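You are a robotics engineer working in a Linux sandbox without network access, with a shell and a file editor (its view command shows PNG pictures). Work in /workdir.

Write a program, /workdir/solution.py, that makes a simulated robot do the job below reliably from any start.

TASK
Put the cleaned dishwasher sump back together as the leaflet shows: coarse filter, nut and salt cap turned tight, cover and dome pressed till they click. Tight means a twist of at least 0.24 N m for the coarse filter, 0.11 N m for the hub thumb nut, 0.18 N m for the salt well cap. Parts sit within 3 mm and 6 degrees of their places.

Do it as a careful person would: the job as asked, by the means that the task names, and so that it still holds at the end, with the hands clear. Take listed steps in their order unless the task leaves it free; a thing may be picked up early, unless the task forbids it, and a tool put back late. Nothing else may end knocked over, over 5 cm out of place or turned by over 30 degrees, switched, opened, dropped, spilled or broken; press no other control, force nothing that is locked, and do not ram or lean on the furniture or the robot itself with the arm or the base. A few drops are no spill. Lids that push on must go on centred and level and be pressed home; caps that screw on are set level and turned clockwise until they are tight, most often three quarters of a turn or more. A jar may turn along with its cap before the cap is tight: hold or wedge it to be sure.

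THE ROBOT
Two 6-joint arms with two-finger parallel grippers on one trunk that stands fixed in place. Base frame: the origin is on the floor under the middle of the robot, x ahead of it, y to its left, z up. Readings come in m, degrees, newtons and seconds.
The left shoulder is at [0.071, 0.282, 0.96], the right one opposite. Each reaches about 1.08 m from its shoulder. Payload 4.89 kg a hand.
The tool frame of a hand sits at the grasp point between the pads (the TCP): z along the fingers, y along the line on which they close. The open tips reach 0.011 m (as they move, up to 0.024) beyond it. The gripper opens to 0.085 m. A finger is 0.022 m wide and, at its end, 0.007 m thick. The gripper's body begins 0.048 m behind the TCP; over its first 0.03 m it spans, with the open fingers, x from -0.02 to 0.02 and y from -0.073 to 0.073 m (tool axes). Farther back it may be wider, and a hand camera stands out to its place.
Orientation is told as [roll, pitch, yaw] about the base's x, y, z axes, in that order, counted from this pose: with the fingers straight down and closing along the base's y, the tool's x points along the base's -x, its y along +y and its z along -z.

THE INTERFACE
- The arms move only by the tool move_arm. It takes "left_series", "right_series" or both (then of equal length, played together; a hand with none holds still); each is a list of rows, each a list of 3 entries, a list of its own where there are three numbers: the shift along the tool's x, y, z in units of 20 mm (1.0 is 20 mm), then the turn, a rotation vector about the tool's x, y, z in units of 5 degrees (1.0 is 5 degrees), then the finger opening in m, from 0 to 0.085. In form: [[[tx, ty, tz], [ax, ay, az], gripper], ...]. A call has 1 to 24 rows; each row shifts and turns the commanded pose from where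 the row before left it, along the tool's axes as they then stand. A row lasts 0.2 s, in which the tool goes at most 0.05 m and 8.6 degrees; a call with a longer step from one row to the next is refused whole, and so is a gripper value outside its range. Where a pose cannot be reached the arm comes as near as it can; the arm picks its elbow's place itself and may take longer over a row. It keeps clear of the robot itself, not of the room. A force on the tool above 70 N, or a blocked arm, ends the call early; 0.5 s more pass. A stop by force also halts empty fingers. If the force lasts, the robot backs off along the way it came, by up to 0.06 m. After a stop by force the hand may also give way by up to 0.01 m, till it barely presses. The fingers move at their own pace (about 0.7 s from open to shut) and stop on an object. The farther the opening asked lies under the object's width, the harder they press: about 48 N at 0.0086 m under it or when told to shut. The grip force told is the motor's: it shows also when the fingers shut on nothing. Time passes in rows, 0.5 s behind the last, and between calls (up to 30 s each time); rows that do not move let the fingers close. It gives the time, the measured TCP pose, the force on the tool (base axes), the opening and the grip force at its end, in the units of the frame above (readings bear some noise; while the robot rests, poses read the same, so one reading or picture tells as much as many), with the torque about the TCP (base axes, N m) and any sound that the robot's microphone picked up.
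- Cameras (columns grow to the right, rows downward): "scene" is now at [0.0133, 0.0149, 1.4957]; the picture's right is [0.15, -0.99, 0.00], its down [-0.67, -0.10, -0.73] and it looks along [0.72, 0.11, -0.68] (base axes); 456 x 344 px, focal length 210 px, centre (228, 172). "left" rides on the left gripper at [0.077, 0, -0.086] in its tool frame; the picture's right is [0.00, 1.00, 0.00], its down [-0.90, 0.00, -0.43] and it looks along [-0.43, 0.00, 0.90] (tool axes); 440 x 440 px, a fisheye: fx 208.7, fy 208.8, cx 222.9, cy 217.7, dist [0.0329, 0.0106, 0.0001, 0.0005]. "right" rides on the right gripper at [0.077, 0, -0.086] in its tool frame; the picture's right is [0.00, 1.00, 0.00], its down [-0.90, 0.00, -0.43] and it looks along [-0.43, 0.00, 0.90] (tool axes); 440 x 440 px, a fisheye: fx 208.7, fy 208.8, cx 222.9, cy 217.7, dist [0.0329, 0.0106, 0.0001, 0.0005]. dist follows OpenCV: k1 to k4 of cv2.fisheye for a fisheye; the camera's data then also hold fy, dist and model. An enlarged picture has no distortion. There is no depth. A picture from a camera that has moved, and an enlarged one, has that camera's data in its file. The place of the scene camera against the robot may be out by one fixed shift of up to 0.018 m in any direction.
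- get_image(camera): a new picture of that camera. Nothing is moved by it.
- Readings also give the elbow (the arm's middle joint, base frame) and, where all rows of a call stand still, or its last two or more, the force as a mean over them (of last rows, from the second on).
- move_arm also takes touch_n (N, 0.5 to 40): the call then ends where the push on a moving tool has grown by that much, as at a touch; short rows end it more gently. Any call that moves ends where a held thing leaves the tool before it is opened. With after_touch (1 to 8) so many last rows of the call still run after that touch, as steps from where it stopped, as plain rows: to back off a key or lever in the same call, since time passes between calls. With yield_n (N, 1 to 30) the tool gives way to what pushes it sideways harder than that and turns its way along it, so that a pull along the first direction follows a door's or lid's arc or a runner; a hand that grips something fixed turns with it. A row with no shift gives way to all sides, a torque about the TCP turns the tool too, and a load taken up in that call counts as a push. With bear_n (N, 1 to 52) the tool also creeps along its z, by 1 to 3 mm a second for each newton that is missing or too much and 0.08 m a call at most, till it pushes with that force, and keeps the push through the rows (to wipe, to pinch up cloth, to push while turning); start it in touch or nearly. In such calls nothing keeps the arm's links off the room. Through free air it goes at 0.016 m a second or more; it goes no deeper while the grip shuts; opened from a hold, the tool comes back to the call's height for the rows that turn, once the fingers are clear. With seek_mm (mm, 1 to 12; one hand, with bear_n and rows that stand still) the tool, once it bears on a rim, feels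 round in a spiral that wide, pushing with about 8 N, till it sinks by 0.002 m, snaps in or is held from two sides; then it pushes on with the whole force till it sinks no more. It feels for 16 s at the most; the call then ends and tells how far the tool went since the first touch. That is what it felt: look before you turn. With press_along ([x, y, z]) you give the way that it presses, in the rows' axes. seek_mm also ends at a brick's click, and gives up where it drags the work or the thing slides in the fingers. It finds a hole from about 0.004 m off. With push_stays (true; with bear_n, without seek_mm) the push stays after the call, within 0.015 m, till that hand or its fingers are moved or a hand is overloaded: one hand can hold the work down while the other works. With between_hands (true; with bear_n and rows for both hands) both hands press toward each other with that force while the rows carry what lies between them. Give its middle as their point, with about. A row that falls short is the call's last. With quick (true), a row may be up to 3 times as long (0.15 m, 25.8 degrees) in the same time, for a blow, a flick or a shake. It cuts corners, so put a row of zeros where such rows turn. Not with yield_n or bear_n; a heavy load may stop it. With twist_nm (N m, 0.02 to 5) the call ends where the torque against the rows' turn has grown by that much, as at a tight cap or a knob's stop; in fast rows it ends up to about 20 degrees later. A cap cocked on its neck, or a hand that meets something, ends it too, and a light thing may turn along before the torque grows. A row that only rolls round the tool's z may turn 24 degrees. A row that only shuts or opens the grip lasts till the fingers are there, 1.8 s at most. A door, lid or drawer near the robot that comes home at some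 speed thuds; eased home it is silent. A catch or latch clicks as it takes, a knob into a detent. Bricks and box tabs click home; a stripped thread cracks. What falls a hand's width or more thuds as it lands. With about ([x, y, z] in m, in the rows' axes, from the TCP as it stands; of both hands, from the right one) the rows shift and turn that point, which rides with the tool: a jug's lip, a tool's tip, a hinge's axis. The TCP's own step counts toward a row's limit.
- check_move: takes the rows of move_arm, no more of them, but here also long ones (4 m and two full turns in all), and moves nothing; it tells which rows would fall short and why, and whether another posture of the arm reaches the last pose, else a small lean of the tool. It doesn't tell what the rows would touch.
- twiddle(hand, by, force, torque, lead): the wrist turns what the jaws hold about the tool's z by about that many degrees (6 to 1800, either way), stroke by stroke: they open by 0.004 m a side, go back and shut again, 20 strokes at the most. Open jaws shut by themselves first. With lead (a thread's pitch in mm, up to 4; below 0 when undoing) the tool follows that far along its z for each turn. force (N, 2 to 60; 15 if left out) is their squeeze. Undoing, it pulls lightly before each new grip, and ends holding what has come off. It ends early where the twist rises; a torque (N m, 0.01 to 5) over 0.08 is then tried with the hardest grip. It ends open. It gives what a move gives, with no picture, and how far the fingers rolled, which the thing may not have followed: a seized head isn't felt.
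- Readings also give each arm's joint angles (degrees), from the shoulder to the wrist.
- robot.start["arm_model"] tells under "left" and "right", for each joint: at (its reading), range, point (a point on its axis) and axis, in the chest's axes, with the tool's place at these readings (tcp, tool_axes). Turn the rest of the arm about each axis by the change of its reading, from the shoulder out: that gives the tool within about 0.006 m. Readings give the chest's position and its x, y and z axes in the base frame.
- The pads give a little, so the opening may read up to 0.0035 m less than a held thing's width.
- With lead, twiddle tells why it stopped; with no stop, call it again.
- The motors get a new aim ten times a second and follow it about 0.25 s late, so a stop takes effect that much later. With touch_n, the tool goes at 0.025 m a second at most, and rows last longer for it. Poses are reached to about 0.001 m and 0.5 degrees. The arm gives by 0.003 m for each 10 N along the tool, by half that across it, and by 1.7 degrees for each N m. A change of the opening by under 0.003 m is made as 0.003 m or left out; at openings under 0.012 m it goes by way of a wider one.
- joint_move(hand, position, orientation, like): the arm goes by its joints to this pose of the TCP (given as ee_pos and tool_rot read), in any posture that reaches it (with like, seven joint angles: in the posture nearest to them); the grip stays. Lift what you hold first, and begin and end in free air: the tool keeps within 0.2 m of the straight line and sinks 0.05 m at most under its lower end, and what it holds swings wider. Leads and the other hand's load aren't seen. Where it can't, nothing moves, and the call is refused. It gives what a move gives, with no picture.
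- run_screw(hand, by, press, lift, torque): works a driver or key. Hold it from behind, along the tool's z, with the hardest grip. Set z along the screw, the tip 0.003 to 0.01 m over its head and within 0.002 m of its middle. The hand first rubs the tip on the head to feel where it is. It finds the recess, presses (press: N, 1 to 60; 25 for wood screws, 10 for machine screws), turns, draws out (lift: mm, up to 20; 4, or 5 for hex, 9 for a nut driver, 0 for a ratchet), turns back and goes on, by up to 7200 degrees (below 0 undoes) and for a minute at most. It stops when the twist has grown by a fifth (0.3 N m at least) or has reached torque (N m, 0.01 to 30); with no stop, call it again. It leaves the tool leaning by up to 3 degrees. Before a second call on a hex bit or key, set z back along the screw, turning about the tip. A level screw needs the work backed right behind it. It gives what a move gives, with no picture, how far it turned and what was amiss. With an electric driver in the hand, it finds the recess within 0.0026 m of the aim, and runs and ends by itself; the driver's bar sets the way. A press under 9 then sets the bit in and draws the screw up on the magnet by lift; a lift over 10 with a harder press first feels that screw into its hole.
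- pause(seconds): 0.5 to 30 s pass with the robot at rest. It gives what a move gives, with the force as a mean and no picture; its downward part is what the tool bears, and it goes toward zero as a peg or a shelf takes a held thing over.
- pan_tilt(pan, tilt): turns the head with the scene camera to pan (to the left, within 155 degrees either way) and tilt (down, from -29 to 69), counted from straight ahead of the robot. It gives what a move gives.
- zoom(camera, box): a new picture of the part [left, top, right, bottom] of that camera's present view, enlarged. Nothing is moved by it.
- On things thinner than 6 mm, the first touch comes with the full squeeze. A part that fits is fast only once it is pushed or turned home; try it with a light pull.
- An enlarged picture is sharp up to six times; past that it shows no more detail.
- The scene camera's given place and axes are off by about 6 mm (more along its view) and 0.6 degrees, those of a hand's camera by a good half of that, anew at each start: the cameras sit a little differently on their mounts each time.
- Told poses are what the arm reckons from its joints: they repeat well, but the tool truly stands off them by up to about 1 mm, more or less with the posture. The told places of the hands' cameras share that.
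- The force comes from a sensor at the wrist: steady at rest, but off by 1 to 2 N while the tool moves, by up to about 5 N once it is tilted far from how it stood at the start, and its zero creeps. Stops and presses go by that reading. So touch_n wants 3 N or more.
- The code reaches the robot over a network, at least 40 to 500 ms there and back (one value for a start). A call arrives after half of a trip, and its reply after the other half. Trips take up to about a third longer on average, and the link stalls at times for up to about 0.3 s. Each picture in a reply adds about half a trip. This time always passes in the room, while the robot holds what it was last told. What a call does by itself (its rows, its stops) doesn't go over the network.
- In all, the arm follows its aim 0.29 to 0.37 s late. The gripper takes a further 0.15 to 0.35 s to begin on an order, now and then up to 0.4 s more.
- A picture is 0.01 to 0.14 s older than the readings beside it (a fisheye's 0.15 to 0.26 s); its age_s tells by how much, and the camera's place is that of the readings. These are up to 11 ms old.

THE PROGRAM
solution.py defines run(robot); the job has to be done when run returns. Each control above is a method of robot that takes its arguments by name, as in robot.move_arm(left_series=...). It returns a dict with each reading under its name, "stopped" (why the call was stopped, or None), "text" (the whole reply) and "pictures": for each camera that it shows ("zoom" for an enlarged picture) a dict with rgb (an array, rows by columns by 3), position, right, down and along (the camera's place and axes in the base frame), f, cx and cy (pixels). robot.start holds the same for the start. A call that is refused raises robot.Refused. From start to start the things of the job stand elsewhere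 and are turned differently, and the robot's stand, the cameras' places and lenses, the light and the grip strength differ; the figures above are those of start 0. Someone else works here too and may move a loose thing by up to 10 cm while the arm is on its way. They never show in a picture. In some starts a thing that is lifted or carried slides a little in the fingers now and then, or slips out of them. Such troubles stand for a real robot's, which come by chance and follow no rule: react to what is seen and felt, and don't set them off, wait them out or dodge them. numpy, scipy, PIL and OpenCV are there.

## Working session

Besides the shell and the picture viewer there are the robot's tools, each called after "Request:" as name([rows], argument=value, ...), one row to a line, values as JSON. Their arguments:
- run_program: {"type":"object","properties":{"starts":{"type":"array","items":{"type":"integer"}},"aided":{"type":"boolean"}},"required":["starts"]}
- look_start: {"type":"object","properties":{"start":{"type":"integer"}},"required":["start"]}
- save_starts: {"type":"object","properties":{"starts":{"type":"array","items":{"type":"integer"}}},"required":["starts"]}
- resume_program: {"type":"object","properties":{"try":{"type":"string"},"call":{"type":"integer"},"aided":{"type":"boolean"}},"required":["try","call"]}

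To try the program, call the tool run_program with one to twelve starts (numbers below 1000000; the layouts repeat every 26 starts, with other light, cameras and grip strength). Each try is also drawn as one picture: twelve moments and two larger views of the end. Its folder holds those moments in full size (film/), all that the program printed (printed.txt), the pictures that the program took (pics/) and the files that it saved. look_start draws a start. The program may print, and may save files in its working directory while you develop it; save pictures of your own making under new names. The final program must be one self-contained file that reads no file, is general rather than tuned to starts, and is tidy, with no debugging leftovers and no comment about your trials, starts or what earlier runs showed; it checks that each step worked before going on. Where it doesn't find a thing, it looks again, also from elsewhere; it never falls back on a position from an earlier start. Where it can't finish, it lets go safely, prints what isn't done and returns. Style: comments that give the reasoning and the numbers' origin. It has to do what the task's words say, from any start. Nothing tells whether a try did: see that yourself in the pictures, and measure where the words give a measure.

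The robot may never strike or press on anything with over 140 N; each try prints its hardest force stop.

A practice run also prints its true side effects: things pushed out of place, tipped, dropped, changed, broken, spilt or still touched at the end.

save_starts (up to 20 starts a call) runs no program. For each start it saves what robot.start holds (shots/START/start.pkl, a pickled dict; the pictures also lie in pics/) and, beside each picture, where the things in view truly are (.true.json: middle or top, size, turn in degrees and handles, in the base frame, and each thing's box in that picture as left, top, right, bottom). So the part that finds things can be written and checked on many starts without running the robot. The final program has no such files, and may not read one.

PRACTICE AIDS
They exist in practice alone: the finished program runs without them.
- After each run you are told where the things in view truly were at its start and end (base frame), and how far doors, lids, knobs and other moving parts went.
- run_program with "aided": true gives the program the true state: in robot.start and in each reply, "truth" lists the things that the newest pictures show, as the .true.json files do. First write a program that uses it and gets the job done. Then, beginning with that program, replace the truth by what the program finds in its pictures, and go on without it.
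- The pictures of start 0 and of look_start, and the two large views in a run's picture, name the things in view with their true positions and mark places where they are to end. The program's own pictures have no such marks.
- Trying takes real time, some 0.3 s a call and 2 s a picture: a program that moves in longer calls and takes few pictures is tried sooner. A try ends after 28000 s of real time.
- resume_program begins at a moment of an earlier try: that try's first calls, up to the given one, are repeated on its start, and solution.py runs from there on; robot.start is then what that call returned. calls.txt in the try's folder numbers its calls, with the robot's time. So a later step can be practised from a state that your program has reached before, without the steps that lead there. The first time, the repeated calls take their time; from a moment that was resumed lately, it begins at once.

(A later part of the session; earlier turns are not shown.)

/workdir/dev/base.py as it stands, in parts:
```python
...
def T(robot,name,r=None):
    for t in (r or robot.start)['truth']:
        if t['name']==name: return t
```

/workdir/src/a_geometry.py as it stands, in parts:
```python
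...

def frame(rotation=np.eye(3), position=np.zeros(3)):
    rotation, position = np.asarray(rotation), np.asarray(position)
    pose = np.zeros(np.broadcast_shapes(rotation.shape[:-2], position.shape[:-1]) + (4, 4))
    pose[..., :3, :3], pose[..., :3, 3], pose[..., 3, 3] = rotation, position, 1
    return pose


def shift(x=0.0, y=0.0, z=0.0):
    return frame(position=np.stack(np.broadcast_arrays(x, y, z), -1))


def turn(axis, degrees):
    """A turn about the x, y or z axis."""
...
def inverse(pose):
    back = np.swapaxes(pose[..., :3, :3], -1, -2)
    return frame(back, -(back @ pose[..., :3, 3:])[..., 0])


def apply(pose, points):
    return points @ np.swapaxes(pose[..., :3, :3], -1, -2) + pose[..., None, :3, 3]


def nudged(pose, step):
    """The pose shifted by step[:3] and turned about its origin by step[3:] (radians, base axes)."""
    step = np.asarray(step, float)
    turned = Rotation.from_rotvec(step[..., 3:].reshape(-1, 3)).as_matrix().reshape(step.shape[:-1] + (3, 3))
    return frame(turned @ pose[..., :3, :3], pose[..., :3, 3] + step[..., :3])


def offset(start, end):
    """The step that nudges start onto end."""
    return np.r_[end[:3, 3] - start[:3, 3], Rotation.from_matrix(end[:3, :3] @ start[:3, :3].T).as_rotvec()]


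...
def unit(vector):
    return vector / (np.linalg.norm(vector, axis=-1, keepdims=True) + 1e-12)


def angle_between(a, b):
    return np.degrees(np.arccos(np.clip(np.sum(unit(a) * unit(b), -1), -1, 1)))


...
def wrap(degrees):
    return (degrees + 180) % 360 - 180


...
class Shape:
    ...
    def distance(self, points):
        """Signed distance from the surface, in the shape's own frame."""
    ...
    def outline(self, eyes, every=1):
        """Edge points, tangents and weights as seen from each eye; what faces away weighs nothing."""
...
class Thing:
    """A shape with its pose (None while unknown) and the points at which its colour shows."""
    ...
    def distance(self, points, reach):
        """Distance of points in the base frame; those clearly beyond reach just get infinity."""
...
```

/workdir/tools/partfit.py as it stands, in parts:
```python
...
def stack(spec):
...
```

```bash
cd /workdir/src; cat > c_vision.py <<'E'


# -------------------------------------------------------------------- vision

# Colours as (log R/G, log B/G), with the camera's cast taken out.
HUES = {"red": (0.85, -0.05), "orange": (0.55, -0.45), "yellow": (0.18, -0.8),
        "green": (-0.5, -0.2), "blue": (-0.35, 0.4)}
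WOOD = np.array([0.11, -0.19])
DIRECTIONS = 8      # edge directions that the search tells apart


class View:
    """An enlarged picture of a hand camera: a plain pinhole picture without distortion."""

    def __init__(self, picture, arm):
        self.arm, self.tool, self.gap = arm, arm.pose, arm.gap
        self.told = frame(np.stack([picture[k] for k in ("right", "down", "along")], 1), picture["position"])
        self.focal = np.array([picture["f"], picture.get("fy", picture["f"])])
        self.middle = np.array([picture["cx"], picture["cy"]]) - 0.5
        self.rgb = picture["rgb"]
        self._cache = {}

    def _kept(self, key, make):
        if key not in self._cache:
            self._cache[key] = make()
        return self._cache[key]

    @property
    def camera(self):
        return self.told @ self.arm.mount

    @property
    def image(self):
        """Logarithms make an edge as strong in the shade as in the light."""
        return self._kept("image", lambda: cv2.GaussianBlur(np.log(self.rgb.astype(np.float32) + 15), (0, 0), 0.8))

    def pixels(self, local):
        return local[..., :2] / np.maximum(local[..., 2:], 0.01) * self.focal + self.middle

    def project(self, points):
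        return self.pixels(apply(inverse(self.camera), points))

    def scale(self, point):
        """Pixels per metre at that point."""
        return self.focal[0] / max(apply(inverse(self.camera), point[None])[0, 2], 0.05)

    def lookup(self, uv):
        """Rows and columns of the pixels, and whether they lie in the picture and beside the fingers."""
        def unhidden():
            mask = np.zeros(self.rgb.shape[:2], np.uint8)
            mask[4:-4, 4:-4] = 1
            for corners in finger_boxes(self.gap):
                hull = cv2.convexHull(self.project(apply(self.tool, corners)).round().astype(np.int32))
                cv2.fillConvexPoly(mask, hull, 0)
            return mask.astype(bool)

        mask = self._kept("mask", unhidden)
        column, row = (np.clip(uv[..., i] + 0.5, 0, mask.shape[1 - i] - 1).astype(np.int32) for i in (0, 1))
        return row, column, mask[row, column]

    @property
    def grain(self):
        """The usual gradient on plain surfaces, which an edge has to stand out from."""
        def measure():
            return float(np.percentile(np.linalg.norm(np.diff(self.image[::3], axis=1), axis=2), 40)) / math.sqrt(3)
        return self._kept("grain", measure)

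    def edge_map(self, reach):
        """Per pixel and direction: how clearly such an edge runs within reach (pixels).

        What answers in every direction, like mesh or print, is taken off.
        """
        def make():
            image = cv2.GaussianBlur(self.image, (0, 0), 0.7)
            gx, gy = cv2.Sobel(image, -1, 1, 0) / 8, cv2.Sobel(image, -1, 0, 1) / 8
            xx, yy, xy = (gx * gx).mean(2), (gy * gy).mean(2), (gx * gy).mean(2)
            energy = np.hypot(xx - yy, 2 * xy)
            strength = energy / (energy + (2 * self.grain + 0.008) ** 2)
            normal = 0.5 * np.arctan2(2 * xy, xx - yy)
            disc = cv2.getStructuringElement(cv2.MORPH_ELLIPSE, (2 * radius + 1,) * 2)
            layers = [strength * np.sin(normal - i * np.pi / DIRECTIONS) ** 8 for i in range(DIRECTIONS)]
            layers = np.stack([cv2.GaussianBlur(cv2.dilate(a, disc), (0, 0), 0.5 * radius + 0.5) for a in layers], -1)
            return np.clip((layers - 0.6 * np.roll(layers, DIRECTIONS // 2, -1)) * 255, 0, 255).astype(np.uint8)

        radius = min((1, 2, 3, 5, 8, 12, 18), key=lambda r: abs(math.log(r / reach)))
        return self._kept(("edges", radius), make)

    def colour_map(self, colour):
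        """Per pixel: how well it has that colour, from 0 to 1."""
        def make():
            image = cv2.GaussianBlur(self.image, (0, 0), 1.0)
            chroma = image[..., [0, 2]] - image[..., 1:2] - self.arm.cast
            light = image.mean(2) - np.median(image[::4, ::4].mean(2))
            if colour in HUES:
                hue = np.array(HUES[colour])
                off_hue = angle_between(chroma, hue)
                match = ramp(np.linalg.norm(chroma, axis=2) / np.linalg.norm(hue), 0.35, 0.55) * ramp(off_hue, 24, 14)
            elif colour == "wood":
                match = ramp(np.linalg.norm(chroma - WOOD, axis=2), 0.16, 0.08)
            else:
                match = ramp(chroma[..., 0] - chroma[..., 1], 0.22, 0.12) * ramp(np.linalg.norm(chroma, axis=2), 0.3, 0.2)
                if colour == "dark":
                    match *= ramp(light, 0.1, -0.3)
                elif colour == "white":
                    match *= ramp(light, -0.4, -0.1)
            return (match * 255).astype(np.uint8)

        return self._kept(("colour", colour), make)

    def forget(self):
        self._cache = {}


def ramp(value, zero_at, one_at):
    return np.clip((value - zero_at) / (one_at - zero_at), 0, 1)


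def colour_score(thing, poses, views):
    """How much of the thing would show its colour. Points inside it fall on it from any side."""
    hits, seen = np.zeros(len(poses)), np.zeros(len(poses))
    for view in views:
        row, column, ok = view.lookup(view.pixels(apply(inverse(view.camera) @ poses, thing.core)))
        hits += (view.colour_map(thing.colour)[row, column] * ok).sum(1) / 255
        seen += ok.sum(1)
    return hits / np.maximum(seen, 0.3 * len(thing.core))


def edge_score(thing, poses, views, reach):
    """How much of the thing's outline would lie within reach (m) of fitting edges."""
    shape = thing.shape
    every = max(1, len(shape.edges) // 110)
    hits, seen = np.zeros(len(poses)), np.zeros(len(poses))
    whole = np.full(len(poses), 1e-6)
    for view in views:
        relative = inverse(view.camera) @ poses
        centre = thing.centre(relative)
        margin = shape.radius * view.focal[0] / np.maximum(centre[:, 2:], 0.05)
        uv = view.pixels(centre)
        inside = np.flatnonzero(np.all((uv > -margin) & (uv < np.array(view.rgb.shape[1::-1]) + margin), 1))
        if len(inside) == 0:
            continue
        edges = view.edge_map(reach * view.focal[0] / np.median(centre[inside, 2]).clip(0.05))
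        for chunk in np.array_split(inside, len(inside) // 3000 + 1):
            pose = relative[chunk]
            points, tangents, weights = shape.outline(inverse(pose)[:, :3, 3], every)
            local, along = apply(pose, points), tangents @ np.swapaxes(pose[:, :3, :3], 1, 2)
            flat = along[..., :2] * local[..., 2:] - local[..., :2] * along[..., 2:]
            direction = np.round(np.arctan2(flat[..., 1], flat[..., 0]) * DIRECTIONS / np.pi).astype(int) % DIRECTIONS
            row, column, ok = view.lookup(view.pixels(local))
            hits[chunk] += (edges[row, column, direction] * weights * ok).sum(1) / 255
            seen[chunk] += (weights * ok).sum(1)
            whole[chunk] = np.maximum(whole[chunk], weights.sum(1))
    return hits / np.maximum(seen, 0.5 * whole)


def search(thing, poses, views, step, keep=3, lean=1.0, lift=1.0):
    """The best few distinct poses from a grid with that step, each narrowed down by random tries.

    lean and lift say how freely tilt and height may change on the way.
    """
    def score(candidates, reach):
        return edge_score(thing, candidates, views, reach) * (0.3 + colour_score(thing, candidates, views))

    colours = colour_score(thing, poses, views)
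    poses = poses[colours >= 0.5 * colours.max()]
    scores, best = score(poses, 0.6 * step), []
    probes = apply(poses, thing.shape.middle + np.array([[0, 0, 0], [0, 0, 0.03], [0.03, 0, 0]]))
    probes = probes[:, :2] if getattr(thing, "round", False) else probes
    while len(best) < keep and scores.max() > 0:
        i = scores.argmax()
        best.append(poses[i])
        scores[np.linalg.norm(probes - probes[i], axis=2).max(1) < 2.5 * step] = 0
    if not best:
        return []
    middle = shift(*thing.shape.middle)
    best = np.array(best) @ middle
    spread = np.array([1, 1, 0.6 * lift, lean, lean, 1]) / np.r_[1, 1, 1, [thing.shape.radius] * 3]
    for size in 0.5 * step * np.array([1, 0.8, 0.6, 0.45, 0.3, 0.2]):
        steps = RANDOM.normal(size=(len(best), 150, 6)) * spread * size
        steps[:, 0] = 0
        tries = nudged(best[:, None], steps)
        scores = score((tries @ inverse(middle)).reshape(-1, 4, 4), max(size, 0.4 * MM)).reshape(len(best), -1)
        best = tries[np.arange(len(best)), scores.argmax(1)]
    return list(best[np.argsort(-scores.max(1))] @ inverse(middle))


def hidden(points, eye, things):
    """Which points have some thing between them and the eye."""
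    rays, result = unit(eye - points), np.zeros(len(points), bool)
    for thing in things:
        back, shape = inverse(thing.pose), thing.shape
        start, way = apply(back, points), rays @ back[:3, :3].T + 1e-9
        ends = np.stack([(shape.low - start) / way, (shape.high - start) / way])
        first, last = np.maximum(ends.min(0).max(1), 0.6 * MM), np.minimum(ends.max(0).min(1), 0.15)
        through = np.flatnonzero((last > first) & ~result)
        if len(through):
            depth = first[through, None] + (last - first)[through, None] * np.linspace(0, 1, 40) ** 1.5
            samples = start[through, None] + way[through, None] * depth[..., None]
            result[through] = shape.distance(samples).min(1) < -0.3 * MM
    return result


def edge_peaks(view, uv, normals, reach):
    """Along each normal: where the picture's edges lie (pixels from uv) and how far they stand out."""
    steps = np.arange(-reach - 1, reach + 1.01, 0.5)
    sideways = normals[:, ::-1] * [-1, 1]
    profile = 0
    for side in (-2, 0, 2):
        spots = (uv[:, None] + steps[:, None] * normals[:, None] + side * sideways[:, None]).astype(np.float32)
        profile = profile + cv2.remap(view.image, spots[..., 0], spots[..., 1], cv2.INTER_LINEAR,
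                                      borderMode=cv2.BORDER_REPLICATE) / 3
    slope = np.linalg.norm(profile[:, 2:] - profile[:, :-2], axis=2) / math.sqrt(3)
    before, here, after = slope[:, :-2], slope[:, 1:-1], slope[:, 2:]
    peak = (here >= after) & (here > before)
    between = 0.25 * (after - before) / np.maximum(2 * here - before - after, 1e-9)
    return steps[2:-2] + between * peak, np.clip(here - 1.5 * view.grain, 0, 0.05) * peak


@dataclass
class Fit:
    pose: np.ndarray
    quality: float              # the share of the visible outline that lies on edges, less for a wrong colour
    information: np.ndarray     # what the pictures alone say of the pose: the inverse of its covariance


def uncertainty(level, height, lean, spin, axes=np.eye(3)):
    """The information matrix for these spreads (mm and degrees) along and about the given axes."""
    both = np.kron(np.eye(2), axes)
    spreads = np.r_[np.array([level, level, height]) * MM, np.radians([lean, lean, spin])]
    return both @ np.diag(spreads ** -2.0) @ both.T


def fit(thing, pose, views, prior, around=None, others=(), widths=(1.2, 0.9, 0.7, 0.5, 0.4, 0.3, 0.3, 0.3)):
    """Draws the model's outline onto the nearest edges, in ever narrower bands (mm).

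    prior is the information that holds the pose near `around` (or where it starts).
    """
    around = pose if around is None else around
    shape, visible = thing.shape, {}
    for width in widths:
        information, pull, matched, total = np.zeros((6, 6)), np.zeros(6), 0.0, 1e-6
        for view in views:
            eye = view.camera[:3, 3]
            points, tangents, weights = shape.outline(apply(inverse(pose), eye[None]))
            points, tangents, weights = apply(pose, points[0]), tangents @ pose[:3, :3].T, weights[0]
            uv = view.project(points)
            if view not in visible:
                ok = (weights > 0) & view.lookup(uv)[2]
                ok[ok] = ~hidden(points[ok], eye, [Thing("", shape, pose), *others])
                visible[view] = ok
            ok = visible[view]
            if ok.sum() < 8:
                continue
            points, uv, weights = points[ok], uv[ok], weights[ok]
            normals = unit(view.project(points + 1e-4 * tangents[ok]) - uv)[:, ::-1] * [-1, 1]
            band = max(0.7, width * MM * view.scale(thing.centre(pose)))
            places, strengths = edge_peaks(view, uv, normals, math.ceil(3 * band))
            strengths = strengths * np.exp(-0.5 * (places / band) ** 2)
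            found = strengths.sum(1)
            misses = (strengths * places).sum(1) / (found + 1e-9)
            trust = weights * found / (found + 0.008)
            matched, total = matched + trust.sum(), total + weights.sum()
            slopes = np.stack([((view.project(points + 1e-5 * axis) - uv) * normals).sum(1) / 1e-5
                               for axis in np.eye(3)], 1)
            slopes = np.c_[slopes, np.cross(points - pose[:3, 3], slopes)]
            # Neighbouring points share their errors: about every fifth counts as a new measurement.
            information += slopes.T @ (slopes * trust[:, None]) / band ** 2 / 5
            pull += slopes.T @ (trust * misses) / band ** 2 / 5
        pose = nudged(pose, np.linalg.solve(information + prior, 1.3 * pull + prior @ offset(pose, around)))
    colour = colour_score(thing, pose[None], views)[0]
    return Fit(pose, matched / max(total, 0.2 * shape.weights.sum()) * float(ramp(colour, -0.2, 0.6)), information)


def best_fit(thing, poses, views, prior, others=()):
    fits = [fit(thing, pose, views, prior, others=others) for pose in poses]
    return max(fits, key=lambda f: f.quality, default=Fit(None, 0.0, None))
E
cat > d_body.py <<'E'


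# ------------------------------------------------------------ arms and hands
# Link lengths, offsets and joint ranges are those of robot.start["arm_model"];
# the gripper's outline was measured in pictures from the other hand.

FINGERS_DOWN = np.diag([-1.0, 1.0, -1.0, 1.0])
UPPER_ARM, FOREARM, WRIST_SIDE, WRIST_AHEAD, WRIST_TO_TCP = 0.425, 0.392, 0.134, 0.1, 0.242
# The elbow keeps a bend of 10 degrees, and each joint a few degrees of its range in hand.
JOINT_LOW = np.array([-168, -94, 10, -63, -167, -171])
JOINT_HIGH = np.array([168, 110, 160, 270, 167, 171])


def tip_reach(gap):
    """How far the fingertips stand beyond the TCP: they swing on links 57.5 mm long."""
    return math.sqrt(0.0575 ** 2 - (gap / 2 - 0.0055) ** 2) - 0.033


def finger_boxes(gap):
    """Corners (tool frame) of boxes that cover the fingers with a little to spare."""
    inner, tip = gap / 2 / MM, tip_reach(gap) / MM
    boxes = [((-12, 12), (inner - 0.7, inner + 9), (tip - 39, tip + 1)),
             ((-10, 10), (inner + 7, inner + 15), (tip - 45, tip - 5)),
             ((-21, 21), (inner - 1, inner + 35), (tip - 60, tip - 37)),
             ((-21, 21), (0, 78), (-70, -44))]
    return [np.array(list(itertools.product(*box))) * [1, side, 1] * MM for box in boxes for side in (1, -1)]


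def hand_spheres(gap, play=0.0):
    """Spheres (x, y, z, radius) that cover the hand while each finger opens by `play` more."""
    inner, tip = gap / 2 / MM, tip_reach(gap) / MM
    pad, back = inner + 7.5 + play / MM, inner + 14 + play / MM
    finger = [(x, y, tip, 0.7) for x in np.linspace(-11, 11, 7) for y in (inner + 0.7, (inner + pad) / 2, pad)]
    finger += [(x, y, tip - up, 0.7) for x in (-11, 0, 11) for y in (inner + 0.7, pad) for up in (6, 13, 21, 30)]
    finger += [(x, back, tip - up, 0.7) for x in (-8, 0, 8) for up in (6, 14, 24, 34)]
    finger += [(x, y, z, 13) for x in (-8, 8) for y, z in ((inner + 13, tip - 48), (back + 10, tip - 52))]
    finger += [(0, (back + 70) / 2, -50, 15), (0, 60, -66, 16), (0, 58, -82, 18), (0, 24, -70, 26)]
    body = [(0, 0, -70, 26), (0, 0, -120, 44), (0, 0, -155, 44), (0, 0, -190, 44),
            (81, 0, -98, 24), (-43, 0, -94, 22), (-43, 0, -110, 22)]
    return np.r_[finger, np.array(finger) * [1, -1, 1, 1], body] * MM


class Linkage:
    """Forward and inverse kinematics of one arm; joints are six angles in degrees."""

    def __init__(self, side):
        self.sign = 1 if side == "left" else -1
        self.shoulder = np.array([0.06, 0.42 * self.sign, 0.96])

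    def frames(self, joints):
        """Frames at the shoulder, the elbow, the forearm's end, the wrist and the TCP."""
        s, q = self.sign, np.moveaxis(joints, -1, 0)
        shoulder = shift(*self.shoulder) @ turn("z", -s * q[0]) @ turn("y", q[1])
        elbow = shoulder @ shift(z=UPPER_ARM) @ turn("y", q[2])
        end = elbow @ shift(z=FOREARM) @ turn("y", -q[3])
        wrist = end @ shift(WRIST_AHEAD, -s * WRIST_SIDE) @ turn("x", s * (q[4] - 90))
        return shoulder, elbow, end, wrist, wrist @ turn("z", s * q[5]) @ FINGERS_DOWN @ shift(z=WRIST_TO_TCP)

    def tool(self, joints):
        return self.frames(joints)[-1]

    def posture(self, joints):
        """Whether the arm reaches back over its shoulder, and whether its wrist is flipped."""
        wrist = self.frames(joints)[3][:3, 3] - self.shoulder
        return bool(wrist @ turn("z", -self.sign * joints[0])[:3, 0] < 0), bool(joints[4] < 0)

    def solve(self, tools, posture):
        """Joint angles for the tool poses in that posture, and which of them are within range."""
        s, (backward, flipped) = self.sign, posture
        wrist = tools[..., :3, 3] - WRIST_TO_TCP * tools[..., :3, 2] - self.shoulder
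        away = np.hypot(wrist[..., 0], wrist[..., 1])
        aside = s * np.degrees(np.arcsin(np.minimum(WRIST_SIDE / away, 1)))
        azimuth = np.degrees(np.arctan2(wrist[..., 1], wrist[..., 0])) + (180 - aside if backward else aside)
        m = turn("z", -azimuth) @ tools @ FINGERS_DOWN
        pitch = np.degrees(np.arctan2(m[..., 0, 2], m[..., 2, 2])) + 180 * flipped
        swing = np.degrees(np.arcsin(np.clip(-m[..., 1, 2], -1, 1)))
        roll = np.degrees(np.arctan2(m[..., 1, 0], m[..., 1, 1])) + 180 * flipped
        ahead = np.sqrt(np.maximum(away ** 2 - WRIST_SIDE ** 2, 0)) * (-1 if backward else 1) \
            - WRIST_AHEAD * np.cos(np.radians(pitch))
        above = wrist[..., 2] + WRIST_AHEAD * np.sin(np.radians(pitch))
        bend = np.arccos(np.clip((ahead ** 2 + above ** 2 - UPPER_ARM ** 2 - FOREARM ** 2)
                                 / (2 * UPPER_ARM * FOREARM), -1, 1))
        lift = np.degrees(np.arctan2(ahead, above)
                          - np.arctan2(FOREARM * np.sin(bend), UPPER_ARM + FOREARM * np.cos(bend)))
        joints = np.stack([wrap(-s * azimuth), lift, np.degrees(bend), wrap(lift + np.degrees(bend) - pitch - 105) + 105,
                           wrap(90 + s * (180 - swing if flipped else swing)), wrap(s * roll)], -1)
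        # Near a straight wrist, or with the wrist over the shoulder, small steps need wild joint motion.
        regular = (np.abs(swing) < 70) & (away > WRIST_SIDE + 0.04)
        return joints, regular & np.all((joints > JOINT_LOW) & (joints < JOINT_HIGH), -1)

    def spheres(self, joints):
        """Centres and radii of spheres that cover the arm from its upper arm to its wrist."""
        shoulder, elbow, end, wrist, _ = self.frames(joints)
        inward = -self.sign
        links = [(shoulder, [(0, 0.138 * inward, z, 0.055) for z in (0.15, 0.25, 0.35)]),
                 (elbow, [(0, y * inward, 0, 0.06) for y in (0.007, 0.07, 0.138)]
                  + [(0, 0.007 * inward, z, r) for z, r in zip(np.arange(1, 8) * 0.05, (0.058, 0.048, *[0.045] * 5))]),
                 (end, [(0, y * inward, 0, 0.05) for y in (0.007, 0.07, 0.134)] + [(-0.03, 0.134 * inward, 0, 0.05)]),
                 (wrist, [(0, 0, 0.02, 0.05), (0, 0, -0.03, 0.05)])]
        centres = np.concatenate([apply(link, np.array(rows)[:, :3]) for link, rows in links], -2)
        return centres, np.array([row[3] for _, rows in links for row in rows])
E
cd ..; cat > tools/t1.py <<'E'
import pickle,sys,time
exec(''.join(open(f'/workdir/src/{n}.py').read() for n in('a_geometry','b_models','c_vision','d_body')))
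np.set_printoptions(precision=3,suppress=True,linewidth=160)
for s in(0,2,6):
    S=pickle.load(open(f'/workdir/shots/{s}/start.pkl','rb'))
    for side in('left','right'):
        K=Linkage(side); q=np.delete(S[side+'_joint angles'],2); T=K.tool(q)
        print(s,side,T[:3,3]-S[side+'_ee_pos'],K.frames(q)[1][:3,3]-S[side+'_elbow'],K.posture(q),K.solve(T,K.posture(q))[0]-q, T[:3,0])
for side in('left','right'):
    K=Linkage(side); bad=0
    for i in range(500):
        q=RANDOM.uniform(JOINT_LOW,JOINT_HIGH); r,ok=K.solve(K.tool(q),K.posture(q)); bad+=np.abs(r-q).max()>1e-3
    print(side,'bad',bad)
E
python tools/t1.py
```

```text
0 left [-0. -0. -0.] [-0.     0.007 -0.   ] (False, False) [ 0.  0.  0.  0. -0.  0.] [-1.     0.002 -0.   ]
0 right [-0. -0. -0.] [ 0.002 -0.006 -0.   ] (False, False) [ 0. -0.  0.  0.  0.  0.] [-1. -0. -0.]
2 left [-0.  0. -0.] [-0.003  0.007  0.   ] (False, False) [0. 0. 0. 0. 0. 0.] [-1. -0.  0.]
2 right [-0.    -0.    -0.001] [-0.001 -0.007 -0.   ] (False, False) [-0.  0.  0. -0.  0. -0.] [-1.     0.002 -0.   ]
6 left [-0.     0.     0.001] [-0.004 -0.005 -0.   ] (True, False) [ 0. -0.  0.  0.  0.  0.] [-1.     0.002  0.   ]
6 right [ 0.    -0.    -0.001] [-0.    -0.007  0.   ] (False, False) [ 0. -0.  0.  0.  0. -0.] [-1.     0.002  0.   ]
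left bad 0
right bad 0
```

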